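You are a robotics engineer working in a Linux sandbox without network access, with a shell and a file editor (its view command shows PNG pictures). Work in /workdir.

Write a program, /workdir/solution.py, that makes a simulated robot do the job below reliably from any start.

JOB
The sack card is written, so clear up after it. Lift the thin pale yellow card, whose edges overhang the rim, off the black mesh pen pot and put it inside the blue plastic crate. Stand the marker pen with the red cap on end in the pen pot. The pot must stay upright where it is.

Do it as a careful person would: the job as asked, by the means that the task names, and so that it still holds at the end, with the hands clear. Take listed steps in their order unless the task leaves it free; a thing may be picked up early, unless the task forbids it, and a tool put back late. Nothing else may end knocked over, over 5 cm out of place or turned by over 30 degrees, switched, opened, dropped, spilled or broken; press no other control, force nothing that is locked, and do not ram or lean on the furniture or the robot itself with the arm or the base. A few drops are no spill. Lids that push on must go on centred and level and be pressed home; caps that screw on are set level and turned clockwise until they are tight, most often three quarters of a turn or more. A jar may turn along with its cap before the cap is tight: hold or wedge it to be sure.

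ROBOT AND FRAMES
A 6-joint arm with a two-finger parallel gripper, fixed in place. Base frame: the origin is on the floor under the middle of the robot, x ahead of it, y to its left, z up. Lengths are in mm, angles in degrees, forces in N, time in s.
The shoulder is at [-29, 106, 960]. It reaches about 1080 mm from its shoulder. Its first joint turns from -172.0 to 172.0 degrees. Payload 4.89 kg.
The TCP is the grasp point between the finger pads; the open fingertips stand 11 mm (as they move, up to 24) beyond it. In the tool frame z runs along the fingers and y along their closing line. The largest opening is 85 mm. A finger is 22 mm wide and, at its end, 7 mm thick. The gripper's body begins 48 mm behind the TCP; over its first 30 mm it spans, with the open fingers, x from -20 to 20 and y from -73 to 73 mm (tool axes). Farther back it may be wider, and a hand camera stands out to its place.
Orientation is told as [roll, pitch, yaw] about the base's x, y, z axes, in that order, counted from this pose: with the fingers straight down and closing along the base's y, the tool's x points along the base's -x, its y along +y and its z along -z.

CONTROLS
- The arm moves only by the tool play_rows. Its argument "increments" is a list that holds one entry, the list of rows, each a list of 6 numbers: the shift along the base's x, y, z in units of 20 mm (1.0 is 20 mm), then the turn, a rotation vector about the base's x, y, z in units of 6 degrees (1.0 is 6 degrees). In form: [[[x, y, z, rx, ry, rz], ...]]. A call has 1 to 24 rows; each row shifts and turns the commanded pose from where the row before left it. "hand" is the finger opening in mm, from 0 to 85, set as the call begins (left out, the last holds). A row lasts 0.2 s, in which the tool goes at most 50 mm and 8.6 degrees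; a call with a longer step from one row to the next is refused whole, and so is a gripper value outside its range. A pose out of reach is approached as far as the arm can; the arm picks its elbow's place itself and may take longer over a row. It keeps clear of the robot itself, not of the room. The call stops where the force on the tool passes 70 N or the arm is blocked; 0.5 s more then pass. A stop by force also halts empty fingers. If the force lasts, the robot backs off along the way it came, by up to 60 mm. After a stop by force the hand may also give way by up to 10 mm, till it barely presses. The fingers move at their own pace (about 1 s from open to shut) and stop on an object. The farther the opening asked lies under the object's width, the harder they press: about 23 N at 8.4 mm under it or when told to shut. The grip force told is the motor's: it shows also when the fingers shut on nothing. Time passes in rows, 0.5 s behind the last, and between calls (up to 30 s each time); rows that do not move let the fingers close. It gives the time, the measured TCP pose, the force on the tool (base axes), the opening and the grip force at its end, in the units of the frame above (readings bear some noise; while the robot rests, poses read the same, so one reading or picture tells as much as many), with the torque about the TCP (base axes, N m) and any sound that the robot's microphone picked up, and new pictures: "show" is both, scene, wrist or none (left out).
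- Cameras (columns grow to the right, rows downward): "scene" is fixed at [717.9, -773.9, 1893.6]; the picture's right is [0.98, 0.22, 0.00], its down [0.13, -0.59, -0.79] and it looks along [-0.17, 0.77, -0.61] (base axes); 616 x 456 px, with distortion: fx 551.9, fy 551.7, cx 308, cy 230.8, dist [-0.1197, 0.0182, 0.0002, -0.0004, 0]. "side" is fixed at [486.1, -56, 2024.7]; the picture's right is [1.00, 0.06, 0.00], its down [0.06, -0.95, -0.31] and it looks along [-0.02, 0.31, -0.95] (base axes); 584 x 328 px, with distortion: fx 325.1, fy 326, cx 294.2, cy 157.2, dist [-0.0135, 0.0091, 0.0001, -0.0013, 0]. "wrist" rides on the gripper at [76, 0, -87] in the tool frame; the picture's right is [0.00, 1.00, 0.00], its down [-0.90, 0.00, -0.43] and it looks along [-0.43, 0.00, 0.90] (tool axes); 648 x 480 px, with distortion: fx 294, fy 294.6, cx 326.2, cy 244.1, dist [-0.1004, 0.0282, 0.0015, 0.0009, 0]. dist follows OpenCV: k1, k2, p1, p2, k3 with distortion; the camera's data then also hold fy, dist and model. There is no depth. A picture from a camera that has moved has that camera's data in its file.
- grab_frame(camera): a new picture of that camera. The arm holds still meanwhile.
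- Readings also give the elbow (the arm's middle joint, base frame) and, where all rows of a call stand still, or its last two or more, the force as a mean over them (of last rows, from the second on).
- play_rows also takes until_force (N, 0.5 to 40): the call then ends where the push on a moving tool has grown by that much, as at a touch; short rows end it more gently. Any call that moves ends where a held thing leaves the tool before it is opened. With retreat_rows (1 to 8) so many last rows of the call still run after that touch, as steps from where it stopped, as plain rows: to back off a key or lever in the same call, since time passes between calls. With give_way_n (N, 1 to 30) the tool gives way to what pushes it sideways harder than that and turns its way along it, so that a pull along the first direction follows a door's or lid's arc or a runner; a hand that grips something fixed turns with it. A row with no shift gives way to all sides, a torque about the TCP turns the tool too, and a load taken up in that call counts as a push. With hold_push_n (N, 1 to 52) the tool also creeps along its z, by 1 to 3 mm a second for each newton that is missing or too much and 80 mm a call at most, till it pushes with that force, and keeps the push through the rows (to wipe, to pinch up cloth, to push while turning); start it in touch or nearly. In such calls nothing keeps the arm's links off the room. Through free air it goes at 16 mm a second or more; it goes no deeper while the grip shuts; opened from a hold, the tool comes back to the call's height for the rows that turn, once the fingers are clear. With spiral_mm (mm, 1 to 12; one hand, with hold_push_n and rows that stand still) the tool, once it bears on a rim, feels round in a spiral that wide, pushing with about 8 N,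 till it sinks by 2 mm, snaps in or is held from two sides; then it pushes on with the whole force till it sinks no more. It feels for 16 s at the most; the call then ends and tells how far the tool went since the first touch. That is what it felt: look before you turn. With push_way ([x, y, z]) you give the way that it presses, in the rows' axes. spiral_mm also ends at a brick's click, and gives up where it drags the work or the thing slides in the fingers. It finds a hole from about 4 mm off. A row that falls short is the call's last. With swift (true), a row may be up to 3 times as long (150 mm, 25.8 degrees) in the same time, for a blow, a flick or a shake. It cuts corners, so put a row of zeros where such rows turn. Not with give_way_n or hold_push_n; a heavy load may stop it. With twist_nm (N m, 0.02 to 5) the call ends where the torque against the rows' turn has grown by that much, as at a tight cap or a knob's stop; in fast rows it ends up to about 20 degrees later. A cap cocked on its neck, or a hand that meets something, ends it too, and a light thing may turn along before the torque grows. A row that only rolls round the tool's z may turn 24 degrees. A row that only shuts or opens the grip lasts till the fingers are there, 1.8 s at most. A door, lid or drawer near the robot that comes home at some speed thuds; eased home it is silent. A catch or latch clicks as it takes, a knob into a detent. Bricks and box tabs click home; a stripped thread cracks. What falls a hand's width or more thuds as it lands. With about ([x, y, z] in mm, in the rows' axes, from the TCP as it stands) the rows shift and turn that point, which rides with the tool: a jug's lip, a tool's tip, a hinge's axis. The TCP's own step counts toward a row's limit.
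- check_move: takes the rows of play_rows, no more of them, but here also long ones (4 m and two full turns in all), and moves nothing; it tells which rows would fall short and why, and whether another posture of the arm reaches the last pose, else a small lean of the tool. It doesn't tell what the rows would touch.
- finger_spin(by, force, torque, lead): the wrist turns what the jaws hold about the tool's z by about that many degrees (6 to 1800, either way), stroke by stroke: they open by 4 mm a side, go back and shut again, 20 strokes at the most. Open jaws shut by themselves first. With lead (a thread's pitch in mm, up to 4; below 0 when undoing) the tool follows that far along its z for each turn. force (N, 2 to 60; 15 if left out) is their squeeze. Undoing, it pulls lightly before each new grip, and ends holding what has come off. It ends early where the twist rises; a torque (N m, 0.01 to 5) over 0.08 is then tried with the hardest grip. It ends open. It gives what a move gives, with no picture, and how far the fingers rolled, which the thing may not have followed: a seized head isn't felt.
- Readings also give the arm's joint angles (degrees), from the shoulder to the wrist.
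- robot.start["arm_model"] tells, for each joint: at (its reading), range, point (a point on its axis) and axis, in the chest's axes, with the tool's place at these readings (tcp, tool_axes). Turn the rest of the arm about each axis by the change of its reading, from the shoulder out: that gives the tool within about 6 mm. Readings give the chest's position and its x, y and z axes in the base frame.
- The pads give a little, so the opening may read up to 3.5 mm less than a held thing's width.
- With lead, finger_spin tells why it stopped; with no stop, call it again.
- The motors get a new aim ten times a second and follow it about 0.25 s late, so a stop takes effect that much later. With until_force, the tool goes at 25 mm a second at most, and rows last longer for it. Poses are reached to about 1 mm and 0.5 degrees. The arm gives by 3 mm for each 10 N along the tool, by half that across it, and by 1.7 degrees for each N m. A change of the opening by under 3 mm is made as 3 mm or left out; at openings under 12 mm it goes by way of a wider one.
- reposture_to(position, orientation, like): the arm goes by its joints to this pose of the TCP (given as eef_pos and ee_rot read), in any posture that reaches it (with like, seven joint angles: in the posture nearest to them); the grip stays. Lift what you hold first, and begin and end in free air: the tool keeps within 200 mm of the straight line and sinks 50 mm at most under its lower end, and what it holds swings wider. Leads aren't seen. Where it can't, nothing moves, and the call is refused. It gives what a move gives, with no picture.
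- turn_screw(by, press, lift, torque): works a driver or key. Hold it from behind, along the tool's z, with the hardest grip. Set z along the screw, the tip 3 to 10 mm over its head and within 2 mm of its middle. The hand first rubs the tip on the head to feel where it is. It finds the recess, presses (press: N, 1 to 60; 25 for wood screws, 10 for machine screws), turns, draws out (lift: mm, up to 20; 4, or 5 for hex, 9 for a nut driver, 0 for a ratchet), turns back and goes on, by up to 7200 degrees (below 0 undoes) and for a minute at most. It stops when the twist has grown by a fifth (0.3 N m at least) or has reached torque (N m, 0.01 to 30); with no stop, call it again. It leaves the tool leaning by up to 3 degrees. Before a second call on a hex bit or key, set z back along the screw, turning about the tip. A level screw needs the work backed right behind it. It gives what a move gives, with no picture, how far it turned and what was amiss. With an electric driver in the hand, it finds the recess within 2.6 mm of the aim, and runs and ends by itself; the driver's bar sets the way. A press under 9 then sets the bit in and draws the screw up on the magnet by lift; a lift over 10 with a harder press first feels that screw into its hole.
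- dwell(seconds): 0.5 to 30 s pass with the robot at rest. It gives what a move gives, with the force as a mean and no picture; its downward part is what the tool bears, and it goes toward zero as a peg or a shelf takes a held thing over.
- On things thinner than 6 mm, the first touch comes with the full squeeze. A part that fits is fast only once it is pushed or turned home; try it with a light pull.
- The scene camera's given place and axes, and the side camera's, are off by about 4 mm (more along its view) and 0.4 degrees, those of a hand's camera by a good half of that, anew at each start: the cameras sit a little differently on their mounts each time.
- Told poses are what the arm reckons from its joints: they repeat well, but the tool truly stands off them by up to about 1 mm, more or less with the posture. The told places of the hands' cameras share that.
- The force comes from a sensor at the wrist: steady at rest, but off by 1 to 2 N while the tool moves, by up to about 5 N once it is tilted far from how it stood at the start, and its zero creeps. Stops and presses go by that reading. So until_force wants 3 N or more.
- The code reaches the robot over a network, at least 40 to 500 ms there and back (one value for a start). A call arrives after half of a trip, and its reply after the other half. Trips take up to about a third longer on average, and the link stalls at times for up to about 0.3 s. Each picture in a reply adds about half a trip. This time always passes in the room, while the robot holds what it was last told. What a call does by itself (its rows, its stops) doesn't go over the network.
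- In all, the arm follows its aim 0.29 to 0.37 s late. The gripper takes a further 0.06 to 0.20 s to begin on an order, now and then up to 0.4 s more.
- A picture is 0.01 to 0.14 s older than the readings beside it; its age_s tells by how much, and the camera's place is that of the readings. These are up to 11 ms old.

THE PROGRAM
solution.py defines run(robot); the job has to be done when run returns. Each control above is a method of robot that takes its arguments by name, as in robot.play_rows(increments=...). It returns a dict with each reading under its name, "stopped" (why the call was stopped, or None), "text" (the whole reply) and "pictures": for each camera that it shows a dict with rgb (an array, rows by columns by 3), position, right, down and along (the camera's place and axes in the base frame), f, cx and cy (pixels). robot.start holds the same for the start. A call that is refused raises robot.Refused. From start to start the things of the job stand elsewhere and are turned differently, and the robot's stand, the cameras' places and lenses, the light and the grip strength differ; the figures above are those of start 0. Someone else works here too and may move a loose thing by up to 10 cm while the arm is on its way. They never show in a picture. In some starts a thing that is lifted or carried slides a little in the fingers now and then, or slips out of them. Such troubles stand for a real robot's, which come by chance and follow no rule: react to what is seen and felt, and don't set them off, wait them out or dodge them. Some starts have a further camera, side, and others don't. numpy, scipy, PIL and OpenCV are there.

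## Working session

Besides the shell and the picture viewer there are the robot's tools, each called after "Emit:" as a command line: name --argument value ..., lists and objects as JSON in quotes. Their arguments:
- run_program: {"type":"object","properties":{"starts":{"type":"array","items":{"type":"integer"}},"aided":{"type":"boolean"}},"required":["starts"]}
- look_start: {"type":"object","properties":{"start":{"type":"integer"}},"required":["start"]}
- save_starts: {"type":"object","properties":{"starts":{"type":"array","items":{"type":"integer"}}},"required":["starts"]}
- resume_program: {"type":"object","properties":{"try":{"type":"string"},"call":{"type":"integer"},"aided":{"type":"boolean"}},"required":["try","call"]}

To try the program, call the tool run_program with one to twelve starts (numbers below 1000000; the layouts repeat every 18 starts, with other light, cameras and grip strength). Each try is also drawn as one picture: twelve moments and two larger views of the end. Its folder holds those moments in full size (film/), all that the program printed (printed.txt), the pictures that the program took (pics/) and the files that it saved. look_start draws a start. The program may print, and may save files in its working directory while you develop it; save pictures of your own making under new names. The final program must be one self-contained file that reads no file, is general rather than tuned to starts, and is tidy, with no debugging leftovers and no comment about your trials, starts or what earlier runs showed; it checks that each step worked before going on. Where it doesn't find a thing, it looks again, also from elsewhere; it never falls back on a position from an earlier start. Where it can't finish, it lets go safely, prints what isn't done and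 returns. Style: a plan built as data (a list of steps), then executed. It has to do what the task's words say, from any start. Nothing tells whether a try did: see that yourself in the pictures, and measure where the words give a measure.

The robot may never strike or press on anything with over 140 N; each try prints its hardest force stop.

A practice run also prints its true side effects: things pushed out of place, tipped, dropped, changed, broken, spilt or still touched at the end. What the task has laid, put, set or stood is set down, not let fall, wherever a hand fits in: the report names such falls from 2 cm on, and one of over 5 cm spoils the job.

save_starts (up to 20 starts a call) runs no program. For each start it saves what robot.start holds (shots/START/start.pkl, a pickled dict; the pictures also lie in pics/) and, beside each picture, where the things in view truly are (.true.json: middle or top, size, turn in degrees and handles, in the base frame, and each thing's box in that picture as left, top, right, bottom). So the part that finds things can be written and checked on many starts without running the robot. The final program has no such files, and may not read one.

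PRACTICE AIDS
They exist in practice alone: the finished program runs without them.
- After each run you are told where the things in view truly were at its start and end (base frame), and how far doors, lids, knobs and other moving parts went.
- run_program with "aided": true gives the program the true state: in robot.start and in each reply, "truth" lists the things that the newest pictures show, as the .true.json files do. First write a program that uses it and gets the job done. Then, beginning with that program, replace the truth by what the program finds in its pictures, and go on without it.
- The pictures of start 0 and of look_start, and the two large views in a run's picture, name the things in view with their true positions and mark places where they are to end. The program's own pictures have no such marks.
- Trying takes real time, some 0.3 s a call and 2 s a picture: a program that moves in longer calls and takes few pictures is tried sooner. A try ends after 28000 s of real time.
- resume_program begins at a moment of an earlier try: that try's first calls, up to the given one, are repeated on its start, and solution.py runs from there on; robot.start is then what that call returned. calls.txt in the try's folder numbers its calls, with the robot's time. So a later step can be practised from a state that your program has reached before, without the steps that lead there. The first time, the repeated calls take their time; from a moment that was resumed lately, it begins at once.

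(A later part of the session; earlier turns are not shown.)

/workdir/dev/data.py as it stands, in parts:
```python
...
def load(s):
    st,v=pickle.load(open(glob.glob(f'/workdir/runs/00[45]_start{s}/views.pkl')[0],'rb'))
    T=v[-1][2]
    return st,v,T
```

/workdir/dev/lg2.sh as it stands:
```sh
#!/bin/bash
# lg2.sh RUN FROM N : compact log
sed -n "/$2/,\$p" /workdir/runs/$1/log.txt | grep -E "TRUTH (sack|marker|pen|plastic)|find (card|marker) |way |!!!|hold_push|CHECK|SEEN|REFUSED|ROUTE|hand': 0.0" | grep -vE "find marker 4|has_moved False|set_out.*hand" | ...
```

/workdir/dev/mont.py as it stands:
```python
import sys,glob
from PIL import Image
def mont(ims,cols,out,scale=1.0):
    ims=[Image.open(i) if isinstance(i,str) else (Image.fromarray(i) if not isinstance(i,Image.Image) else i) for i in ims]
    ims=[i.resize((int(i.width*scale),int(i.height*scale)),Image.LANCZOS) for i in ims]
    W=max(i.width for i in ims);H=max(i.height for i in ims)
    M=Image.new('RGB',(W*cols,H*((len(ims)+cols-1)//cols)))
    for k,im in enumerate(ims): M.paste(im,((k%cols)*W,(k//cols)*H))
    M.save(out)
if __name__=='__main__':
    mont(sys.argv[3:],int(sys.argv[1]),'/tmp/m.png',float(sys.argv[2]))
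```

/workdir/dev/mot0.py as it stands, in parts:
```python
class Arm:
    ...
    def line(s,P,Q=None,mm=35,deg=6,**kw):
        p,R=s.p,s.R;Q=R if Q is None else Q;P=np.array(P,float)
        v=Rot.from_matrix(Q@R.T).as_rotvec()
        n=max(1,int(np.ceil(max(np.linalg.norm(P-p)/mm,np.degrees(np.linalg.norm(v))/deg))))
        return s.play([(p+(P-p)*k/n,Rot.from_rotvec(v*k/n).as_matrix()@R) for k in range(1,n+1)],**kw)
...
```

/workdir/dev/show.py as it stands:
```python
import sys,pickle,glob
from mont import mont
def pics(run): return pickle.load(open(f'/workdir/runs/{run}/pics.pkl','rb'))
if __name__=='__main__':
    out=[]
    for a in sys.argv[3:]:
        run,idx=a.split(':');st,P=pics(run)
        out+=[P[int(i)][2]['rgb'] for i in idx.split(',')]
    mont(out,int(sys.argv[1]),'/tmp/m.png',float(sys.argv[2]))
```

```bash
cd /workdir/dev; cat p5*.py p6*.py
```

```text
# ---------------------------------------------------------------- moving

TOUCH_FORCE, GUARD_FORCE, DRAW_FORCE = 4.0, 7.0, 5.0  # N


class Mover:
    """Plays paths on the robot and keeps its latest readings."""

    ROW_MM, ROW_DEGREES, MOST_ROWS, EASING_ROWS = 20.0, 6.0, 23, 2
    BRISK, STEADY, GENTLE, CREEP = 40.0, 20.0, 6.0, 1.6  # paces, in mm a row

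    def __init__(self, robot):
        self.robot, self.reply = robot, robot.start
        self.aim = self.axes  # the tool's turn, which straight legs keep
        self.way_out = []  # positions that lead back to free air

    @property
    def position(self):
        return np.array(self.reply["eef_pos"], float)

    @property
    def axes(self):
        return Rotation.from_euler("xyz", self.reply["ee_rot"], degrees=True).as_matrix() @ TOOL_DOWN

    @property
    def joints(self):
        return np.array(self.reply["joint angles"], float)[Arm.JOINTS]

    @property
    def opening(self):
        return float(self.reply["gripper_width"])

    @property
    def dropped(self):
        return "left the tool" in (self.reply["stopped"] or "")

    def play(self, rows, **options):
        """Returns why the call was stopped, or None."""
        self.reply = self.robot.play_rows(increments=[np.round(rows, 5).tolist()], **options)
        return self.reply["stopped"]

    def rows(self, positions, axes):
        """The rows that lead from the present pose through these poses."""
        turns = Rotation.from_matrix(np.concatenate([[self.axes], axes]))
        return np.c_[np.diff(positions, axis=0, prepend=[self.position]) / self.ROW_MM,
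                     (turns[1:] * turns[:-1].inv()).as_rotvec(degrees=True) / self.ROW_DEGREES]

    def can_follow(self, positions, axes):
        return "would fall short" not in self.robot.check_move(increments=[self.rows(positions, axes).tolist()])["text"]

    def follow(self, positions, axes, pace, **options):
        """Go through these poses, easing in and out of each call; returns why it was stopped, or None."""
        positions, axes = np.concatenate([[self.position], positions]), np.concatenate([[self.axes], axes])
        along = np.r_[0, np.cumsum(leg_lengths(positions, axes) + 1e-6)]
        calls = int(np.ceil(along[-1] / (pace * (self.MOST_ROWS - self.EASING_ROWS))))
        speeds = np.convolve(np.ones(int(np.ceil(along[-1] / (pace * calls)))), np.ones(self.EASING_ROWS + 1))
        for call in range(calls):
            marks = np.minimum((call + np.cumsum(speeds) / speeds.sum()) / calls, 1) * along[-1]
            points = np.stack([np.interp(marks, along, column) for column in positions.T], 1)
            rows = self.rows(points, Slerp(along, Rotation.from_matrix(axes))(marks).as_matrix())
            stopped = self.play(np.r_[rows, np.zeros((1, 6))], **options)
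            if stopped:
                self.aim = axes[-1] if len(axes) == 2 else self.axes
                return stopped
        self.aim = axes[-1]
        return None

    def go(self, positions, axes, pace, **options):
        """Follow a path to its end."""
        stopped = self.follow(positions, axes, pace, **options)
        if stopped:
            raise Setback(stopped)
        if np.linalg.norm(self.position - positions[-1]) > 6:
            raise Setback("the arm fell short of its aim")

    def approach(self, position):
        """A straight leg into a tight place, which ends at a light knock and can be backed out of."""
        self.way_out.insert(0, self.position)
        self.go([position], [self.aim], self.STEADY, until_force=GUARD_FORCE)

    def feel(self, position, pace=CREEP, force=TOUCH_FORCE):
        """Go straight on until something is touched; returns whether it was."""
        touched = self.follow([position], [self.aim], pace, until_force=force)
        if self.dropped:
            raise Setback(touched)
        return bool(touched)

    def set_down(self, position, early=14.0, beyond=0.0):
        """Come down on a position; returns whether something was touched, from that early to that far beyond it."""
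        up = (self.position - position) / np.linalg.norm(self.position - position)
        self.way_out.insert(0, self.position)
        touched = self.feel(position + 14 * up, self.STEADY, GUARD_FORCE) or self.feel(position - beyond * up)
        if (self.position - position) @ up > early:
            raise Setback("something is in the way")
        return touched

    def leave(self, positions, pace=STEADY):
        """Straight legs out into free air."""
        self.way_out = list(positions)
        while self.way_out:
            self.go(self.way_out[:1], [self.aim], pace)
            self.way_out.pop(0)

    def grip(self, opening):
        self.play(np.zeros((5, 6)), hand=float(opening))

    def picture(self, camera):
        return self.robot.grab_frame(camera=camera)["pictures"][camera]


# ---------------------------------------------------------------- the steps

CARD_GOAL, MARKER_GOAL = "put the card inside the crate", "stand the marker in the pot"
SURVEY_EYES = [np.array([430.0, y, 1470.0]) for y in (260, 130, 0, -130)]
MOST_STROKES = 14


class Job:
    def __init__(self, robot):
        self.mover, self.arm, self.room = Mover(robot), Arm(robot.start), Room.unseen()
        self.fixed_cameras = [name for name in robot.start["pictures"] if name != "wrist"]
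        self.mount = np.zeros(6)  # the hand camera's mounting error
        self.bench = self.wood = None  # the bench's measured height, and its colour
        self.overview = []  # the fixed cameras' views at the last survey
        self.doubted = set()  # the things that these cameras have already shown as moved
        self.load = self.taken_by = None  # what is held, and the way and the opening that it was taken with
        self.card_handled = False
        self.done = set()

    @property
    def planner(self):
        return Planner(self.arm, self.room, self.mover.joints)

    # ---- getting about

    def set_out(self, ways, purpose, **options):
        """Go round the obstacles to the start of the best way that the robot can follow; returns that way."""
        mover, widest = self.mover, max(self.mover.opening, options.get("hand", 0))
        for way in ways[:12]:
            paths = self.planner.routes(self.arm.joints(way.stops[0], way.axes), widest, self.load)
            for path in itertools.islice(paths, 3):
                positions, axes = self.arm.pose(path[5::5])
                if mover.can_follow(np.r_[positions, way.stops], np.r_[axes, [way.axes] * len(way.stops)]):
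                    mover.go(*self.arm.pose(path[1:]), Mover.BRISK, **options)
                    return way
        raise Setback(f"there is no room to {purpose}")

    def draw(self, ways, purpose):
        """Draw the fingertips over something; returns how far they went."""
        mover, way = self.mover, self.set_out(ways, purpose, hand=0.0)
        above, on, drawn, _ = way.stops
        if not mover.set_down(on, early=25, beyond=12):
            raise Setback("the fingertips touched nothing")
        start = mover.position
        mover.follow([start + drawn - on], [way.axes], Mover.GENTLE, hold_push_n=DRAW_FORCE, push_way=[0, 0, -1])
        shift = (mover.position - start) * [1, 1, 0]
        mover.leave([above + shift])
        return shift

    def recover(self):
        """Back out of a step that failed, and put what is still held back where it was taken."""
        mover = self.mover
        if mover.dropped:
            self.load = None
        mover.leave(mover.way_out)
        if self.load:
            way, opening = self.taken_by
            *way_in, at, lifted = way.stops
            self.set_out([replace(way, stops=np.array([lifted, at]))], "put it back")
            mover.set_down(at, early=40)
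            mover.grip(opening)
            self.load = None
            mover.leave(way_in[::-1])

    # ---- looking

    def view(self):
        view = View(self.mover.picture("wrist")).remounted(self.mount)
        return view if self.wood is None else view.classify(self.wood)

    def look_at(self, target, distance, turned=0, lean=0):
        """A view of a point, from the robot's side of it or turned round it."""
        bearing = azimuth(target - self.arm.base) + turned
        self.set_out(self.planner.viewpoints(target, distance, bearing, lean), "look", hand=WIDE_OPEN)
        return self.view()

    def fixed_views(self):
        """The fixed cameras' views, each with the bench's colour as that camera shows it."""
        bare = plane_grid(self.room.bench, CELL)
        clear = (self.room.elbow_room(bare) > 30) & (np.abs(bare[..., 0] - self.room.front - 200) < 180)
        views = []
        for name in self.fixed_cameras:
            view = View(self.mover.picture(name), on_hand=False)
            tint, seen = view.sample(view.tint, bare)
            views.append(view.classify(np.median(tint[seen & clear], axis=0) if (seen & clear).any() else self.wood))
        return views

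    def search(self, name, kind, views, heights, near=None):
        """Find a thing at one of these heights over the bench, looking from other places if need be."""
        def groups():
            yield views
            yield from ([view] for view in views + self.fixed_views())
            for y, ahead in itertools.product((250, 0, 500, -250, 750), (130, 380)):
                spot = np.array([self.room.front + ahead, y, self.room.bench])
                if self.planner.viewpoints(spot, 480, azimuth(spot - self.arm.base), 10):
                    yield [self.look_at(spot, 480, lean=10)]

        for group in groups():
            for height in heights:
                place = find(kind, group, self.room.bench + height, near)
                if place is not None:
                    return place
        raise Setback(f"the {name} was not found")

    def measure(self, name, kind, place, middle=0.0):
        """A thing's place from a close view; `middle` is how far its middle lies along it."""
        for turned in (0, 70, -70):
            found = find(kind, [self.look_at(place[:3] + middle * heading(place[3]), 290, turned)], place[2], place)
            if found is not None:
                return found
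        raise Setback(f"the {name} is not where it was seen")

    def watch(self, name, kind, place):
        """Ask the fixed cameras whether a thing that the hand camera can't see now has been moved."""
        if name not in self.doubted and any(has_moved(kind, place, *pair) for pair in zip(self.overview, self.fixed_views())):
            self.doubted.add(name)
            raise Setback(f"the {name} has been moved")

    def survey(self):
        """Map the bench anew and find the crate; returns the views."""
        if self.load:
            raise Setback("the hand is not free")
        axes, views = tool_axes(0, 85, 180), []
        for eye in SURVEY_EYES:
            self.set_out([Way(0, np.array([eye - axes @ CAMERA]), axes)], "look", hand=WIDE_OPEN)
            views.append(self.view())
        bench, front, self.wood, heights = survey_bench(views)
        views = [view.classify(self.wood) for view in views]
        self.room = room = Room(self.bench or bench, front, heights).changed(pot=self.room.pot, marker=self.room.marker)
        self.overview = self.fixed_views()
        room.crate = self.search("crate", CRATE, views, [0])
        closer = find(CRATE, views + [self.look_at(room.crate[:3] + CRATE_HEIGHT * UP, 480, lean=20)], room.bench)
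        room.crate = room.crate if closer is None else closer
        return views

    def note_marker(self, views):
        """Keep track of the marker as an obstacle; where the card hides it, its last place holds."""
        marker = find(MARKER, views, self.room.bench + MARKER_RADIUS)
        if marker is not None:
            self.room.marker = marker

    def settle(self):
        self.room.settle(min(SURVEY_EYES, key=lambda eye: abs(eye[1] - self.room.pot[1])))

    def card_in_crate(self):
        crate = self.room.crate
        return any(card_area(self.look_at(crate[:3], 520, turned), crate) > 1200 for turned in (0, 70, -70))

    def marker_in_pot(self):
        mouth = self.room.pot[:3] + POT_HEIGHT * UP
        return red_over([self.look_at(mouth, 330, turned, 30) for turned in (45, -45)], self.room.pot) > 0.6

    # ---- the card

    def find_card(self):
        if self.card_handled and self.card_in_crate():
            self.done.add(CARD_GOAL)
            return
        views = self.survey()
        room = self.room
        room.card = self.search("card", CARD, views, [POT_HEIGHT, 0])
        if not room.card_on_pot:
            room.pot = self.search("pot", POT, views, [0], room.pot)
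        elif room.pot is None or not self.card_handled:
            room.pot = room.card - np.r_[POT_HEIGHT * UP, 0]
        self.note_marker(views)
        self.settle()

    def measure_card(self):
        """The first time, views from all round also give the hand camera's error and the bench's height."""
        room, views, places = self.room, [], []
        if self.card_handled or not room.card_on_pot:
            room.card = self.measure("card", CARD, room.card)
            return
        for turned, lean in ((70, 20), (-70, 20), (0, 0)):
            views.append(self.look_at(room.card[:3], 260, turned, lean))
            place = find(CARD, views[-1:], room.card[2], room.card, free_height=True)
            if place is None or level_distance(place, room.card) > 18:
                raise Setback("the card is not where it was seen")
            place[3] = room.card[3] + (place[3] - room.card[3] + 90) % 180 - 90
            places.append(refine(CARD, views[-1:], place, (1.5, 1.0), free_height=True)[0])
        error, room.card = calibrate(views, places)
        self.mount = self.mount + error
        room.pot = room.card - np.r_[POT_HEIGHT * UP, 0]
        self.bench = room.bench = room.crate[2] = room.pot[2]

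    def free_card(self):
        """A card that lies flat on the bench is drawn to the edge until it overhangs."""
        room = self.room
        for _ in range(MOST_STROKES):
            if room.card_on_pot or self.planner.card_grips():
                return
            shift = self.draw(self.planner.card_strokes(), "draw the card to the bench's edge")
            room.card = self.measure("card", CARD, room.card + np.r_[shift, 0])
            self.note_marker([self.view()])
        raise Setback("the card does not follow the fingers")

    def take_card(self):
        room, mover = self.room, self.mover
        way = self.set_out(self.planner.card_grips(), "pinch the card", hand=CARD_OPENING)
        _, before, around, at, lifted = way.stops
        if not stays(CARD, self.view(), room.card, 8):
            raise Setback("the card has been moved")
        for stop in (before, around, at):
            mover.approach(stop)
        mover.grip(0)
        place, room.card, self.card_handled = room.card, None, True
        self.load, self.taken_by = held_card(place, mover.position, mover.axes), (way, CARD_OPENING)
        mover.leave([lifted])
        if stays(CARD, self.view(), place, 30):
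            self.load, room.card = None, place
            raise Setback("the card did not come along")

    def lay_card(self):
        mover = self.mover
        _, down, low, free, clear = self.set_out(self.planner.layings(self.load), "lay the card down").stops
        self.watch("crate", CRATE, self.room.crate)
        mover.set_down(down, early=50, beyond=12)
        mover.grip(CARD_OPENING)
        self.load = None
        mover.feel(low, Mover.GENTLE)
        mover.leave([free + mover.position - low, clear])

    def check_card(self):
        if not self.card_in_crate():
            raise Setback("the card is not seen in the crate")
        self.done.add(CARD_GOAL)

    # ---- the marker

    def find_marker(self):
        if self.room.pot is None or self.room.card_on_pot:
            raise Setback("the pot is not free")
        views = self.survey()
        room = self.room
        room.pot = self.search("pot", POT, views, [0], room.pot)
        room.marker = find(MARKER, views, room.bench + MARKER_RADIUS)
        if room.marker is None:
            if self.marker_in_pot():
                self.done.add(MARKER_GOAL)
                return
            room.marker = self.search("marker", MARKER, views, [MARKER_RADIUS, CRATE_FLOOR + MARKER_RADIUS])
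        self.settle()

    def free_marker(self):
        """A marker whose cap lies too near other things is drawn into the open."""
        room = self.room
        for _ in range(MOST_STROKES):
            room.marker = self.measure("marker", MARKER, room.marker, MARKER_STATIONS.mean())
            if self.planner.marker_grips():
                return
            room.marker[:3] += self.draw(self.planner.marker_strokes(), "get at the marker")
        raise Setback("the marker does not follow the fingers")

    def take_marker(self):
        room, mover = self.room, self.mover
        way = self.set_out(self.planner.marker_grips(), "grip the marker", hand=MARKER_OPENING)
        _, at, lifted = way.stops
        if not stays(MARKER, self.view(), room.marker, 5):
            raise Setback("the marker has been moved")
        if mover.set_down(at):
            mover.feel(mover.position + 3 * UP)
        if not stays(MARKER, self.view(), room.marker, 8):
            raise Setback("the marker is not between the fingers")
        mover.grip(0)
        if abs(mover.opening - 2 * MARKER_RADIUS) > 6:
            mover.grip(MARKER_OPENING)
            raise Setback("the fingers did not shut on the marker")
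        self.load, self.taken_by = held_marker(room.marker, mover.position, mover.axes), (way, MARKER_OPENING)
        room.marker = None
        mover.leave([lifted])

    def stand_marker(self):
        mover = self.mover
        for _ in range(4):
            _, down, *way_out = self.set_out(self.planner.standings(self.load), "stand the marker in the pot").stops
            if mover.opening < MARKER_RADIUS:
                self.load = None
                raise Setback("the marker is no longer held")
            planned, self.load = self.load, seen_marker(self.load, self.view(), mover.position, mover.axes)
            if np.linalg.norm(planned.balls[-1] - self.load.balls[-1]) < 10:
                break
        else:
            raise Setback("the marker keeps shifting in the fingers")
        self.watch("pot", POT, self.room.pot)
        mover.set_down(down, early=25, beyond=15)
        mover.grip(MARKER_OPENING)
        self.load = None
        mover.leave(way_out, 2 * Mover.GENTLE)

    def check_marker(self):
        if not self.marker_in_pot():
            raise Setback("the marker is not seen in the pot")
        self.done.add(MARKER_GOAL)


# ---------------------------------------------------------------- the plan

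@dataclass(frozen=True)
class Step:
    goal: str
    name: str
    action: Callable


PLAN = [
    Step(CARD_GOAL, "find the card", Job.find_card),
    Step(CARD_GOAL, "measure the card", Job.measure_card),
    Step(CARD_GOAL, "make sure that the card overhangs", Job.free_card),
    Step(CARD_GOAL, "pinch the card and lift it", Job.take_card),
    Step(CARD_GOAL, "lay the card down", Job.lay_card),
    Step(CARD_GOAL, "check the card", Job.check_card),
    Step(MARKER_GOAL, "find the marker", Job.find_marker),
    Step(MARKER_GOAL, "make sure that the cap can be reached", Job.free_marker),
    Step(MARKER_GOAL, "grip the marker and lift it", Job.take_marker),
    Step(MARKER_GOAL, "stand the marker on the pot's floor", Job.stand_marker),
    Step(MARKER_GOAL, "check the marker", Job.check_marker),
]
MOST_SETBACKS, MOST_ALIKE = 14, 4  # a goal is given up after so many setbacks in all, or of one kind


def attempt(robot, job, name, action):
    """Returns what went wrong, or None."""
    try:
        action(job)
    except (Setback, robot.Refused) as setback:
        print(f"{name}: {setback}")
        return "slip" if job.mover.dropped else f"{name}: {setback}"
    return None


def hopeless(setbacks):
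    return sum(setbacks.values()) >= MOST_SETBACKS or any(n >= MOST_ALIKE for kind, n in setbacks.items() if kind != "slip")


def run(robot):
    """Execute the plan. After a setback the hand gets clear, and that goal's steps begin again with a new look."""
    job, goals = Job(robot), [step.goal for step in PLAN]
    index, setbacks = 0, {goal: Counter() for goal in goals}
    while index < len(PLAN):
        step = PLAN[index]
        index += 1
        if step.goal in job.done or hopeless(setbacks[step.goal]):
            continue
        setback = attempt(robot, job, step.name, step.action)
        if setback:
            setbacks[step.goal][setback] += 1
            for _ in range(3):
                if not attempt(robot, job, "get clear", Job.recover):
                    break
            index = goals.index(step.goal)
    for goal in setbacks:
        print(f"{'Done' if goal in job.done else 'NOT done'}: {goal}")
```

```bash
cd /workdir/dev; sed -n '/^def cheapest_first/,/# ---- paths/p' p4_plan.py; cat p9_debug.py; cat exp6.py; ls ../runs | tail -30
```

```text
def cheapest_first(ways):
    return sorted(ways, key=lambda way: way.cost)


def leg_lengths(positions, axes):
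    """The lengths of the legs of paths of poses; a degree of turn counts as 6 mm."""
    cosines = ((axes[..., 1:, :, :] * axes[..., :-1, :, :]).sum((-1, -2)) - 1) / 2
    return np.maximum(np.linalg.norm(np.diff(positions, axis=-2), axis=-1),
                      6 * np.degrees(np.arccos(np.clip(cosines, -1, 1))))


class Planner:
    """Plans for an arm that stands at these joint angles."""

    def __init__(self, arm, room, joints):
        self.arm, self.room, self.joints = arm, room, joints

    def supposing(self, way=None, **places):
        """The planner for things at other places, and for the arm at the end of a way."""
        joints = self.joints if way is None else self.arm.joints(way.stops[-1], way.axes)
        return Planner(self.arm, self.room.changed(**places), joints)

    def gap(self, joints, opening, load=None, touch=()):
        """The least gap round the robot.

        The pads and the load may come up to what `touch` names, and the hand needs half the gap to it.
        """
        position, axes = self.arm.pose(joints)
        hand = place_balls(hand_balls(opening), position, axes)
        pads = place_balls(np.r_[finger_balls(opening), load.balls] if load else finger_balls(opening), position, axes)
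        gaps = [self.arm.self_gap(joints, hand)]
        for (centres, radii), weight in ((self.arm.balls(joints), 1), (hand, 2), (pads, None)):
            for name, distance in self.room.distances(centres).items():
                if name not in touch or weight:
                    gaps.append((distance - radii).min(-1) * (weight if name in touch else 1))
        return np.min(gaps, 0)

    def rank(self, stops, axes, costs, opening, load=None, touch=()):
        """The workable ways, best first."""
        if not len(stops):
            return []
        shares = np.linspace(0, 1, 3, endpoint=False)[:, None]
        legs = stops[:, :-1, None] + shares * np.diff(stops, axis=1)[:, :, None]
        path = np.concatenate([legs.reshape(len(stops), -1, 3), stops[:, -1:]], 1)
        joints = self.arm.joints(path, np.broadcast_to(axes[:, None], path.shape + (3,)))
        slack = self.arm.slack(joints).min(1)
        smooth = (np.abs(np.diff(joints, axis=1)) < 45).all((1, 2))
        left, gap = np.flatnonzero((slack > 3) & smooth), np.full(len(stops), np.inf)
        for point in np.argsort(path[..., 2].mean(0)):
            if len(left):
                gap[left] = np.minimum(gap[left], self.gap(joints[left, point], opening, load, touch))
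                left = left[gap[left] > LEAST_GAP]
        journey = self.joints + np.linspace(0, 1, 6)[:, None] * (joints[left, :1] - self.joints)
        costs = (costs[left] + 8 * ramp(gap[left], EASY_GAP, 0) ** 2 + 2 * ramp(slack[left], 20, 0) ** 2
                 + leg_lengths(*self.arm.pose(journey)).sum(1) / (170 if load else 1200))
        return cheapest_first(map(Way, costs, stops[left], axes[left]))

    def paired(self, grips, load_of, sequels_of):
        """Rank grips together with the best way of going on that each one leaves."""
        ranked, tried = [], set()
        for grip in grips:
            load = load_of(grip)
            hold = (*np.rint(4 * load.axes[:, 0]), *np.rint(load.axes[:, 2]), load.origin[0] > 0)
            if hold not in tried and not any(grip.cost + 2 > way.cost for way in ranked):
                tried.add(hold)
                ranked += [replace(grip, cost=grip.cost + sequel.cost) for sequel in sequels_of(grip, load)[:1]]
        return cheapest_first(ranked)

    # ---- paths


# ---- development log (not part of the final program)
import pickle as _pk, sys as _sys, time as _time
np.set_printoptions(precision=1, suppress=True, linewidth=220)
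_LOG=open('log.txt','w'); _T={}; _PICS=[]
def _log(*a): print(*a,file=_LOG,flush=True)
def _who(): 
    f=_sys._getframe(1); n=[]
    while f:
        if isinstance(f.f_locals.get('self'),Job): n.append(f'{f.f_code.co_name}:{f.f_lineno}')
        f=f.f_back
    return '/'.join(n[::-1][:2])
def _truth(r):
    for t in r.get('truth') or []:
        if 'size' not in t: continue
        t=dict(t,name=t['name']+(str(round(t['centre'][1]/100)) if 'roll' in t['name'] else ''));o=_T.get(t['name']); v=np.r_[t['centre'],t.get('yaw') or 0,t.get('tilt') or 0]
        if o is None or np.abs(o-v).max()>0.9:
            if o is not None or t['name'] in('sack card','pen pot','marker pen','plastic crate'): _log('      TRUTH',t['name'],v)
            _T[t['name']]=v
_play=Mover.play
def _p(self,rows,**k):
    if not _T: _truth(self.robot.start)
    s=_play(self,rows,**k); r=self.reply
    _log(f"{r['clock']:6.1f}",_who(),len(rows),k,self.position,'w',r['gripper_width'],'F',r['ft_force'],'g',r['gripper_force'],(s or '')[:90], [l for l in r['text'].split('\n') if 'sound' in l or 'hear' in l] or '')
    _truth(r)
    for t in r.get('truth') or []:
        if t['name'] in('sack card','marker pen') and r['gripper_force']>10 and 'size' in t:
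            c=(np.array(t['centre'])-self.position)@self.axes
            if np.linalg.norm(c)<130: _log('      HELD',t['name'],c)
    return s
Mover.play=_p
def _pic(self,camera):
    r=self.robot.grab_frame(camera=camera); _truth(r)
    _PICS.append((_who(),camera,r['pictures'][camera],dict(_T),self.position,self.axes,self.opening)); _log('      pic',len(_PICS)-1,camera,_who())
    return r['pictures'][camera]
Mover.picture=_pic
_find=find
def find(kind,views,*a,**k):
    t=_time.process_time(); p=_find(kind,views,*a,**k)
    n={id(CARD):'card',id(MARKER):'marker',id(POT):'pot',id(CRATE):'crate'}.get(id(kind))
    extra=''
    if p is not None:
        extra='score %.2f'%upright_match(kind.pattern(kind.gaps[1]),views)(p[None])[0]
        if n=='marker': extra+=' mid %s'%(p[:3]+44.5*heading(p[3]))
    _log('      find',n,len(views),p,extra,'%.1fs'%(_time.process_time()-t)); return p
_cal=calibrate
def calibrate(v,p):
    e,q=_cal(v,p); _log('      calibrate',np.array(p).round(1).tolist(),np.round(e,2).tolist(),q); return e,q
_so=Job.set_out
def _set_out(self,ways,purpose,**k):
    w=_so(self,ways,purpose,**k); z=w.axes[:,2]
    i=[j for j,x in enumerate(ways) if x is w][0]
    if purpose!='look' or i: _log('      way',purpose,'#%d of %d'%(i,len(ways)),'cost %.1f az %d dip %d'%(w.cost,azimuth(z),np.degrees(np.arcsin(min(1,-z[2])))))
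    return w
Job.set_out=_set_out
_cf=Mover.can_follow
def _can(self,p,a):
    r=_cf(self,p,a)
    if not r: _log('      REFUSED',_who(),self.robot.check_move(increments=[self.rows(p,a).tolist()])['text'][:200])
    return r
Mover.can_follow=_can
_sm=seen_marker
def seen_marker(load,view,position,axes):
    n=_sm(load,view,position,axes); mid=lambda l:l.origin+44.5*l.axes[:,0]
    t=(_T['marker pen'][:3]-position)@axes if 'marker pen' in _T else None
    _log('      SEEN planned',mid(load),'seen',mid(n) if n is not load else None,'true',t); _HELD.append((len(_PICS)-1,load)); _pk.dump([(i,vars(l)) for i,l in _HELD],open('held.pkl','wb')); return n
_HELD=[]
def _wrap(name):
    f=globals()[name]
    def g(*a):
        r=f(*a); x=''
        if name=='stays':
            fit,sc=refine(a[0],[a[1]],a[2],a[0].gaps[:2]); x='score %.2f off %.1f'%(sc,level_distance(fit,a[2]))
        _log('      CHECK',name,r,x); return r
    globals()[name]=g
for _n in('stays','has_moved','card_area','red_over'): _wrap(_n)
_route=Planner.routes
def _r(self,goal,opening,load=None):
    for path in _route(self,goal,opening,load):
        p,a=self.arm.pose(path); g=self.gap(path,opening,load); L=leg_lengths(p,a).sum()
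        if g.min()<min(25,g[0]-1,g[-1]-1) or g.min()<10 or L>1200: _log('      ROUTE',_who(),'len %d zmax %d gap %d at %d ends %d %d'%(L,p[:,2].max(),g.min(),g.argmin(),g[0],g[-1]))
        yield path
Planner.routes=_r
_settle=Room.settle
_ROOMS=[]
def _s(self,eye):
    _settle(self,eye); _ROOMS.append({k:v for k,v in vars(self).items() if k!='field'}); _pk.dump(_ROOMS,open('rooms.pkl','wb'))
Room.settle=_s
_print=print
def print(*a,**k):
    _print(*a,**k)
    if 'file' not in k: _log('!!!!!!',*a)
_run=run
def run(robot):
    try: _run(robot)
    finally: _pk.dump((robot.start,_PICS),open('pics.pkl','wb'))

# let the card (or the marker) fall at a random point of its carry, to practise the recovery
WHAT='card'
_go=Mover.go; _left=[2]; _ji=Job.__init__; _J=[]
def _init(self,robot): _ji(self,robot); _J.append(self)
Job.__init__=_init
def _g(self,positions,axes,pace,**k):
    job=_J[0]; load=job.load
    if load and _left[0] and len(positions)>20 and load.for_crate==(WHAT=='card'):
        _left[0]-=1
        c=positions+axes@load.balls[:,:3].mean(0); w=np.r_[0,leg_lengths(positions,axes)]
        w=w*(level_distance(c,job.room.pot)>45)*((job.room.crate_distance(c)>-10)|(WHAT!='card')); w[:2]=0; w[-3:]=0
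        i=np.random.default_rng(int(abs(job.mover.robot.start['pictures']['scene']['position'][0])*10)+_left[0]).choice(len(w),p=w/w.sum())
        _go(self,positions[:i],axes[:i],pace); self.follow(positions[i:i+3],axes[i:i+3],pace,hand=60.0)
        self.grip(60); self.picture('wrist'); self.picture('scene'); self.reply['stopped']='the held thing left the tool'
        raise Setback('TEST DROP at %s'%c[i])
    _go(self,positions,axes,pace,**k)
Mover.go=_g
if WHAT=='card': PLAN=PLAN[:6]
011_start2
011_start3
011_start4
011_start6
011_start7
011_start8
011_start9
012_start11
012_start3
013_start3
014_start3
015_start3
016_start3
017_start6
018_start0
018_start1
018_start12
018_start2
018_start4
018_start5
018_start7
018_start9
019_start1
019_start11
019_start14
019_start15
019_start16
019_start17
019_start22
019_start6
```

```bash
cd /workdir/dev; ./lg2.sh 019_start11 'TEST DROP' 90; ls ../runs/019_start11 ../runs/019_start11/film; cat ../runs/019_start11/printed.txt | head
```

```text
!!!!!! lay the card down: TEST DROP at [ 568.4 44. 1100.8]
 CHECK card_area 0.0 
 CHECK card_area 0.0 
 CHECK card_area 0.0 
 find card 4 None
 find card 4 [506.2 -15.6 880. 92.7] score 0.91
 find card 1 [506.5 -15.1 880. 91.9] score 0.96
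 149.4 free_card:1314/draw:1161 6 {hand: 0.0} [499.7 -5.4 973.9] w 0.0 F [0.4, -0.6, 0.4]
 way draw #0 of 30 cost 2.4 az 0 dip 90
 160.8 free_card:1314/draw:1166 18  [548.3 -75.6 904.2] w 0.0 F [-0.5, 2.5, 3.6]
 T card [539. -57. 880. 93. 180.]
 find card 1 [538.4 -57.1 880. 92.8] score 0.96
 find marker 1 [462.9 103.8 889. 262.6] score 1.00 mid [457.1 59.6 889. ]
 179.3 free_card:1314/draw:1161 9 {hand: 0.0} [541.6 -49.5 977. ] w 0.0 F [-0.2, -0.4, -0.6]
 way draw #0 of 17 cost 4.1 az 155 dip 69
 190.6 free_card:1314/draw:1166 16  [ 567.9 -119.6 905.8] w 0.0 F [-0.1, 1.7, 3.5]
 T card [564. -81. 880. 72. 180.]
 find card 1 [563.2 -80. 880. 72.4] score 0.94
 find marker 1 None
 209.9 free_card:1314/draw:1161 19 {hand: 0.0} [554.8 -72.3 974.7] w 0.0 F [-0.1, 0.1, -0.2]
 way draw #0 of 67 cost 1.6 az 0 dip 90
 221.8 free_card:1314/draw:1166 20  [ 626. -141.1 904. ] w 0.0 F [-1.3, 2.6, 5.6]
 T card [ 613. -123. 880. 65. 180.]
 find card 1 [ 613.3 -122.4 880. 65.1] score 0.99
 find marker 1 None
 242.3 free_card:1314/draw:1161 23 {hand: 0.0} [ 607.1 -112.2 974.3] w 0.0 F [-0.6, 0.2, 0.2]
 way draw #0 of 105 cost 0.8 az 0 dip 90
 253.6 free_card:1314/draw:1166 17  [ 651.2 -181.9 904.2] w 0.0 F [-1.6, 1.4, 4.0]
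 T card [ 647. -172. 880. 65. 180.]
 find card 1 [ 646.7 -171.2 880. 66. ] score 0.98
 find marker 1 None
 271.5 free_card:1314/draw:1161 6 {hand: 0.0} [ 643.4 -159.3 974.3] w 0.0 F [-0.3, -0.6, -0.1]
 way draw #0 of 78 cost 1.0 az 0 dip 89
 282.5 free_card:1314/draw:1166 16  [ 664.5 -230.6 904.3] w 0.0 F [-0.4, 2.1, 3.7]
 T card [ 665. -227. 880. 65. 180.]
 T card [ 665. -228. 880. 65. 180.]
 find card 1 [ 665.3 -227.2 880. 65.2] score 0.97
 find marker 1 None
 297.5 free_card:1314/draw:1161 7 {hand: 0.0} [ 665. -215.4 974.3] w 0.0 F [-0.3, 0.3, -0.1]
 way draw #0 of 58 cost 2.3 az 0 dip 90
 308.4 free_card:1314/draw:1166 15  [ 667.7 -285.5 904.1] w 0.0 F [-1.3, 2.2, 5.6]
 T card [ 671. -278. 880. 65. 180.]
 find card 1 [ 669.7 -277.5 880. 65.1] score 0.82
 find marker 1 None
 326.3 free_card:1314/draw:1161 23 {hand: 0.0} [ 672.3 -258.6 975.7] w 0.0 F [-0.9, 0.9, -0.3]
 way draw #0 of 1 cost 6.6 az -69 dip 70
 337.4 free_card:1314/draw:1166 16  [ 640.7 -328.1 903.8] w 0.0 F [-0.7, 3.8, 5.0]
 T card [ 649. -340. 880. 65. 180.]
 T card [ 648. -340. 880. 65. 180.]
 find card 1 [ 647.7 -339.5 880. 65.8] score 0.96
 find marker 1 None
 357.6 free_card:1314/draw:1161 12 {hand: 0.0} [ 647.1 -341.5 974.7] w 0.0 F [0.7, -0.1, 1.1]
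 way draw #0 of 2 cost 6.4 az 66 dip 55
 368.8 free_card:1314/draw:1166 16  [ 617.6 -411. 902.7] w 0.0 F [2.2, 2.3, 5.1]
 T card [ 633. -383. 880. 64. 180.]
 find card 1 [ 633.1 -383.2 880. 63.5] score 0.98
 find marker 1 None
 385.1 free_card:1314/draw:1161 6 {hand: 0.0} [ 635.9 -380.7 976.8] w 0.0 F [0.1, 0.2, 0.5]
 way draw #0 of 9 cost 2.6 az 38 dip 69
 396.5 free_card:1314/draw:1166 17  [ 571.8 -431.4 905.8] w 0.0 F [1.8, 2.7, 5.0]
 T card [ 585. -423. 880. 62. 180.]
 T card [ 584. -423. 880. 62. 180.]
 find card 1 [ 583.5 -422.6 880. 61.7] score 0.97
 find marker 1 None
 413.4 free_card:1314/draw:1161 10 {hand: 0.0} [ 596.1 -422.9 974.5] w 0.0 F [-0.5, 0.1, 0.1]
 way draw #0 of 87 cost 0.5 az 0 dip 90
 424.5 free_card:1314/draw:1166 16  [ 522.4 -423.3 904.3] w 0.0 F [2.5, 2.3, 4.8]
 T card [ 543. -420. 880. 64. 180.]
 find card 1 [ 542.9 -418.6 880. 63.4] score 0.86
 find marker 1 None
 443.4 free_card:1314/draw:1161 17 {hand: 0.0} [ 555.2 -419.3 973.9] w 0.0 F [-1.0, -0.1, -0.4]
 way draw #0 of 116 cost 0.4 az 0 dip 90
 454.3 free_card:1314/draw:1166 16  [ 481. -419. 904.3] w 0.0 F [1.6, 0.8, 4.1]
 T card [ 500. -413. 880. 72. 180.]
 find card 1 [ 500.7 -411.6 880. 71.8] score 0.83
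 find marker 1 None
 474.4 free_card:1314/draw:1161 6 {hand: 0.0} [ 512.3 -412.2 974.1] w 0.0 F [-0.2, 0.4, -0.4]
 way draw #0 of 138 cost 0.3 az 0 dip 90
 484.9 free_card:1314/draw:1166 13  [ 456.2 -411.4 904. ] w 0.0 F [3.0, 1.3, 5.0]
 T card [ 468. -408. 880. 80. 180.]
 T card [ 467. -408. 880. 81. 180.]
 find card 1 [ 466.6 -407.1 880. 80.4] score 0.80
 find marker 1 None
 505.2 free_card:1314/draw:1161 6 {hand: 0.0} [ 478.2 -406.6 974.9] w 0.0 F [0.0, 0.4, 0.0]
 way draw #0 of 161 cost 0.2 az 0 dip 90
 514.1 free_card:1314/draw:1166 7  [ 456.4 -407.6 904.2] w 0.0 F [2.2, 0.7, 3.5]
 T card [ 451. -407. 880. 84. 180.]
 find card 1 [ 450.1 -407.4 880. 83.6] score 0.78
 find marker 1 None
 way pinch the card #0 of 2 cost 19.7 az 12 dip 11
../runs/019_start11:
calls.txt
film
film.png
log.txt
pics
pics.pkl
printed.txt
rooms.pkl
solution.py

../runs/019_start11/film:
00_0s.png
01_22s.png
02_86s.png
03_105s.png
04_129s.png
05_186s.png
06_237s.png
07_330s.png
08_420s.png
09_550s.png
10_742s.png
11_812s.png
lay the card down: TEST DROP at [ 568.4   44.  1100.8]
lay the card down: TEST DROP at [ 527.1 -294.5 1115.2]
Done: put the card inside the crate
```

```bash
cd /workdir/dev; grep -n "mug" ../runs/019_start11/log.txt | head
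```

```text
217:      TRUTH mug [ 529. -498.  927.  -73.    0.]
235:      TRUTH mug [ 500. -508.  928.  -81.    0.]
239:      TRUTH mug [ 501. -507.  927.  -80.    0.]
255:      TRUTH mug [ 482. -514.  928.  -63.    0.]
258:      TRUTH mug [ 482. -513.  927.  -63.    0.]
274:      TRUTH mug [ 478. -516.  927.  -52.    0.]
292:      TRUTH mug [ 476. -517.  927.  -47.    0.]
311:      TRUTH mug [ 476. -518.  927.  -45.    0.]
329:      TRUTH mug [ 476. -520.  928.  -46.    3.]
333:      TRUTH mug [ 473. -523.  927.  -37.    0.]
```

```bash
cd /workdir/dev; sed -n '200,240p' ../runs/019_start11/log.txt | cut -c1-170; sed -n '322,360p' ../runs/019_start11/log.txt | cut -c1-170
```

```text
 339.8 free_card:1314/draw:1168 7 {} [ 640.2 -328.4  972.9] w 0.0 F [-1.4, 0.7, -0.9] g 35.5  
      TRUTH sack card [ 648. -340.  880.   65.  180.]
      HELD sack card [  3.2 -19.1  91.9]
 345.7 free_card:1315/measure:1229 23 {'hand': 85.0} [ 624.3 -338.3 1077. ] w 84.9 F [-0.6, 0.4, -0.3] g 0.0  
      pic 37 wrist free_card:1315/measure:1229
      find card 1 [ 647.7 -339.5  880.    65.8] score 0.96 0.0s
      pic 38 wrist free_card:1316/view:1189
      find marker 1 None  0.0s
 357.6 free_card:1314/draw:1161 12 {'hand': 0.0} [ 647.1 -341.5  974.7] w 0.0 F [0.7, -0.1, 1.1] g 31.2  
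      HELD sack card [ -0.4 -52.9  78.6]
      way draw the card to the bench's edge #0 of 2 cost 6.4 az 66 dip 55
 361.0 free_card:1314/draw:1163 6 {'until_force': 7.0} [ 647.  -340.9  917.7] w 0.0 F [0.6, 0.0, 1.2] g 31.6  
      HELD sack card [ -0.6 -20.6  31.6]
 364.7 free_card:1314/draw:1163 20 {'until_force': 4.0} [ 647.  -340.9  902.3] w 0.0 F [0.4, -0.3, 3.0] g 31.4 stopped in row 14: the force on the tool changed by as much
      HELD sack card [ -0.5 -11.9  18.9]
 368.8 free_card:1314/draw:1166 16 {'hold_push_n': 5.0, 'push_way': [0, 0, -1]} [ 617.6 -411.   902.7] w 0.0 F [2.2, 2.3, 5.1] g 31.3  
      TRUTH sack card [ 633. -383.  880.   64.  180.]
      TRUTH mug [ 529. -498.  927.  -73.    0.]
      HELD sack card [-3.2 13.8 36.5]
 371.2 free_card:1314/draw:1168 7 {} [ 617.  -411.6  972.9] w 0.0 F [0.5, -0.2, 0.4] g 31.0  
      HELD sack card [ -2.8 -27.4  94.6]
 374.4 free_card:1315/measure:1229 9 {'hand': 85.0} [ 602.5 -404.3 1077.6] w 85.2 F [-0.1, 0.5, -0.7] g 0.0  
      pic 39 wrist free_card:1315/measure:1229
      find card 1 [ 633.1 -383.2  880.    63.5] score 0.98 0.0s
      pic 40 wrist free_card:1316/view:1189
      find marker 1 None  0.0s
 385.1 free_card:1314/draw:1161 6 {'hand': 0.0} [ 635.9 -380.7  976.8] w 0.0 F [0.1, 0.2, 0.5] g 33.9  
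      HELD sack card [ 26.  -25.8  89.7]
      way draw the card to the bench's edge #0 of 9 cost 2.6 az 38 dip 69
 388.5 free_card:1314/draw:1163 6 {'until_force': 7.0} [ 636.1 -381.5  921.1] w 0.0 F [-0.3, -0.2, 0.5] g 34.3  
      HELD sack card [ 12.8 -11.6  37.5]
 392.1 free_card:1314/draw:1163 20 {'until_force': 4.0} [ 636.3 -381.2  906.3] w 0.0 F [0.8, 0.0, 1.7] g 34.6 stopped in row 14: the force on the tool changed by as much 
      HELD sack card [ 9.3 -8.4 23.4]
 396.5 free_card:1314/draw:1166 17 {'hold_push_n': 5.0, 'push_way': [0, 0, -1]} [ 571.8 -431.4  905.8] w 0.0 F [1.8, 2.7, 5.0] g 34.3  
      TRUTH sack card [ 585. -423.  880.   62.  180.]
      TRUTH mug [ 500. -508.  928.  -81.    0.]
      HELD sack card [-5.5  3.2 29.5]
 398.9 free_card:1314/draw:1168 7 {} [ 571.3 -431.4  976.1] w 0.0 F [0.6, 0.4, 0.1] g 34.4  
      TRUTH sack card [ 584. -423.  880.   62.  180.]
      TRUTH mug [ 501. -507.  927.  -80.    0.]
      HELD sack card [ 13.2 -14.2  95.3]
      pic 51 wrist take_card:1323/view:1189
      CHECK stays True score 0.98 off 2.6
 559.9 take_card:1326 8 {'until_force': 7.0} [ 349.4 -449.9  892.6] w 44.0 F [1.4, 2.1, 0.8] g 0.0  
 563.2 take_card:1326 6 {'until_force': 7.0} [ 402.2 -437.4  892.8] w 44.0 F [0.8, 1.7, 0.7] g 0.1  
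 565.0 take_card:1326 4 {'until_force': 7.0} [ 403.5 -438.1  895.1] w 44.0 F [0.9, 1.9, 1.0] g 0.1  
 567.8 take_card:1327 5 {'hand': 0.0} [ 404.  -438.   895.7] w 1.2 F [0.5, 2.6, 4.7] g 36.2  
      TRUTH sack card [ 454. -406.  887.   84.  171.]
      TRUTH mug [ 476. -520.  928.  -46.    3.]
      HELD sack card [21.2  2.  56.1]
 571.4 take_card:1330 13 {} [ 378.  -443.5 1081.9] w 0.3 F [1.1, 2.0, 0.7] g 35.8  
      TRUTH sack card [ 426. -411. 1069.   86.  167.]
      TRUTH mug [ 473. -523.  927.  -37.    0.]
      HELD sack card [21.7 -0.5 55.3]
      pic 52 wrist take_card:1331/view:1189
      CHECK stays False score 0.12 off 9.3
 575.1 lay_card:1337/_set_out:1526 7 {} [ 485.5 -352.3 1126.5] w 0.3 F [1.6, 1.1, 1.6] g 36.1  
      TRUTH sack card [ 519. -306. 1109.  104.  158.]
      HELD sack card [21.7 -0.3 55.7]
 577.1 lay_card:1337/_set_out:1526 5 {'hand': 60.0} [ 519.7 -311.7 1142.2] w 60.1 F [1.8, 1.1, 1.1] g 0.1  
      TRUTH sack card [ 592. -490.  880.  -87.    0.]
 579.1 lay_card:1337/_set_out:1526 5 {'hand': 60.0} [ 519.6 -311.8 1142.1] w 60.1 F [1.8, 1.0, 1.0] g 0.0  
      pic 53 wrist lay_card:1337/_set_out:1526
      pic 54 scene lay_card:1337/_set_out:1526
!!!!!! lay the card down: TEST DROP at [ 527.1 -294.5 1115.2]
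 584.3 find_card:1277/card_in_crate:1268 15 {'hand': 85.0} [ 546.8  137.6 1189.4] w 84.9 F [-0.1, -0.7, 0.2] g 0.1  
 588.3 find_card:1277/card_in_crate:1268 15 {'hand': 85.0} [ 590.1  581.  1231.4] w 85.2 F [0.5, 0.0, 0.7] g 0.0  
      pic 55 wrist find_card:1277/card_in_crate:1268
      CHECK card_area 0.0 
 591.0 find_card:1277/card_in_crate:1268 5 {'hand': 85.0} [ 608.8  544.6 1232.5] w 85.2 F [0.3, 0.4, 0.7] g 0.0  
      pic 56 wrist find_card:1277/card_in_crate:1268
      CHECK card_area 0.0 
 594.2 find_card:1277/card_in_crate:1268 7 {'hand': 85.0} [ 578.7  620.3 1231.8] w 85.2 F [0.2, 0.8, 0.5] g 0.1  
      pic 57 wrist find_card:1277/card_in_crate:1268
      CHECK card_area 0.0 
 598.8 find_card:1280/survey:1246 14 {'hand': 85.0} [ 513.2  259.2 1389.8] w 84.9 F [-0.2, -0.2, 0.2] g 0.1  
      pic 58 wrist find_card:1280/survey:1247
 602.0 find_card:1280/survey:1246 7 {'hand': 85.0} [ 513.6  130.  1389.9] w 84.9 F [-0.3, 0.3, -0.3] g 0.0  
      pic 59 wrist find_card:1280/survey:1247
 605.2 find_card:1280/survey:1246 7 {'hand': 85.0} [ 513.4    0.1 1389.9] w 84.9 F [-0.2, 0.8, -0.1] g 0.1  
```

View /workdir/runs/019_start11/film.png

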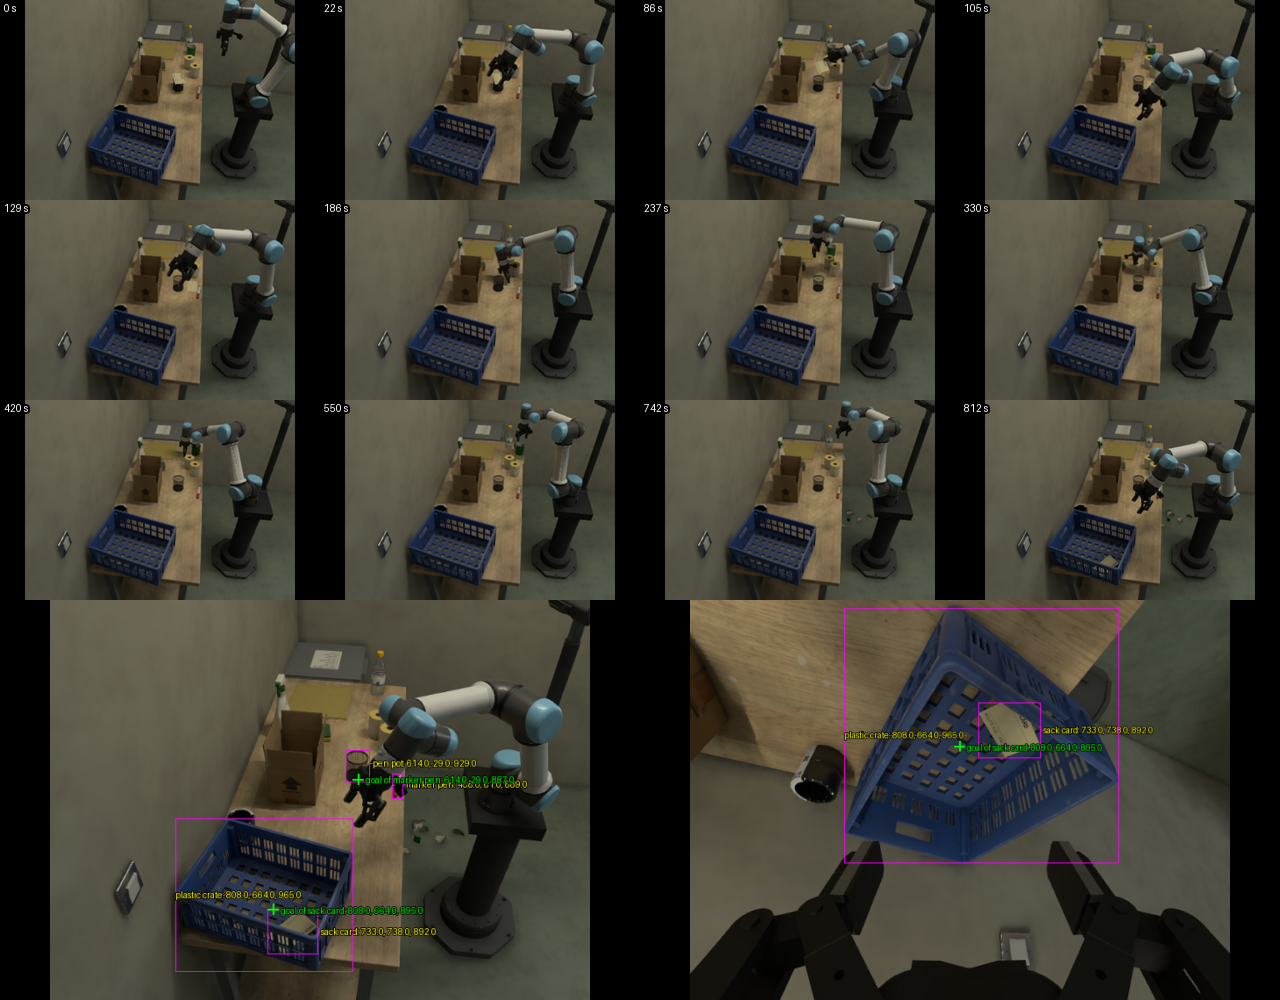

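```bash
cd /workdir/dev; cat lib.py | head -40; cat > t_room.py <<'EOF'
import sys,pickle,numpy as np,cv2
out=[]
for a in sys.argv[1:]:
    run,i=a.split(':'); R=pickle.load(open(f'/workdir/runs/{run}/rooms.pkl','rb'))[int(i)]
    h=R['heights']-R['bench']; img=cv2.applyColorMap(np.clip(h*0.9+15,0,255).astype(np.uint8),cv2.COLORMAP_TURBO)
    img=cv2.resize(img,None,fx=5,fy=5,interpolation=cv2.INTER_NEAREST)
    P=lambda p:(int((p[1]+600)/2+2),int((p[0]-250)/2+2))
    def rect(pl,half,c):
        a=np.radians(pl[3]); M=np.array([[np.cos(a),-np.sin(a)],[np.sin(a),np.cos(a)]])
        cv2.polylines(img,[np.array([P(pl[:2]+M@(np.array(s)*half)) for s in((1,1),(1,-1),(-1,-1),(-1,1))])],True,c,1)
    if R['card'] is not None: rect(R['card'],[63.5,38],(0,255,255))
    rect(R['crate'],[200,150],(255,255,255)); cv2.circle(img,P(R['pot']),20,(255,255,255),1)
    if R['marker'] is not None:
        m=R['marker']; d=np.array([np.cos(np.radians(m[3])),np.sin(np.radians(m[3]))]); cv2.line(img,P(m[:2]-23*d),P(m[:2]+112*d),(0,0,255),5)
    cv2.line(img,P([R['front'],-600]),P([R['front'],1100]),(255,255,255),1)
    for y in range(-500,1100,100): cv2.putText(img,str(y),P([270,y-20]),0,0.35,(255,255,255))
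    for x in range(400,1100,100): cv2.putText(img,str(x),P([x,1030]),0,0.35,(255,255,255))
    out.append(img[:400])
cv2.imwrite('/tmp/m.png',np.vstack(out))
EOF
python3 t_room.py 019_start11:1 019_start1:1 019_start6:1
```

```text
import glob,pickle,time,sys
exec(''.join(open(f).read() for f in sorted(glob.glob('/workdir/dev/p[0-8]_*.py'))))
np.set_printoptions(precision=2,suppress=True,linewidth=200)
from show import pics
from mont import mont
def wood_of(P):
    v=View(P[2][2]);f,ok=v.sample(v.tint,plane_grid(880,5,(470,-100),(690,300)));return np.median(f[ok],0)
```

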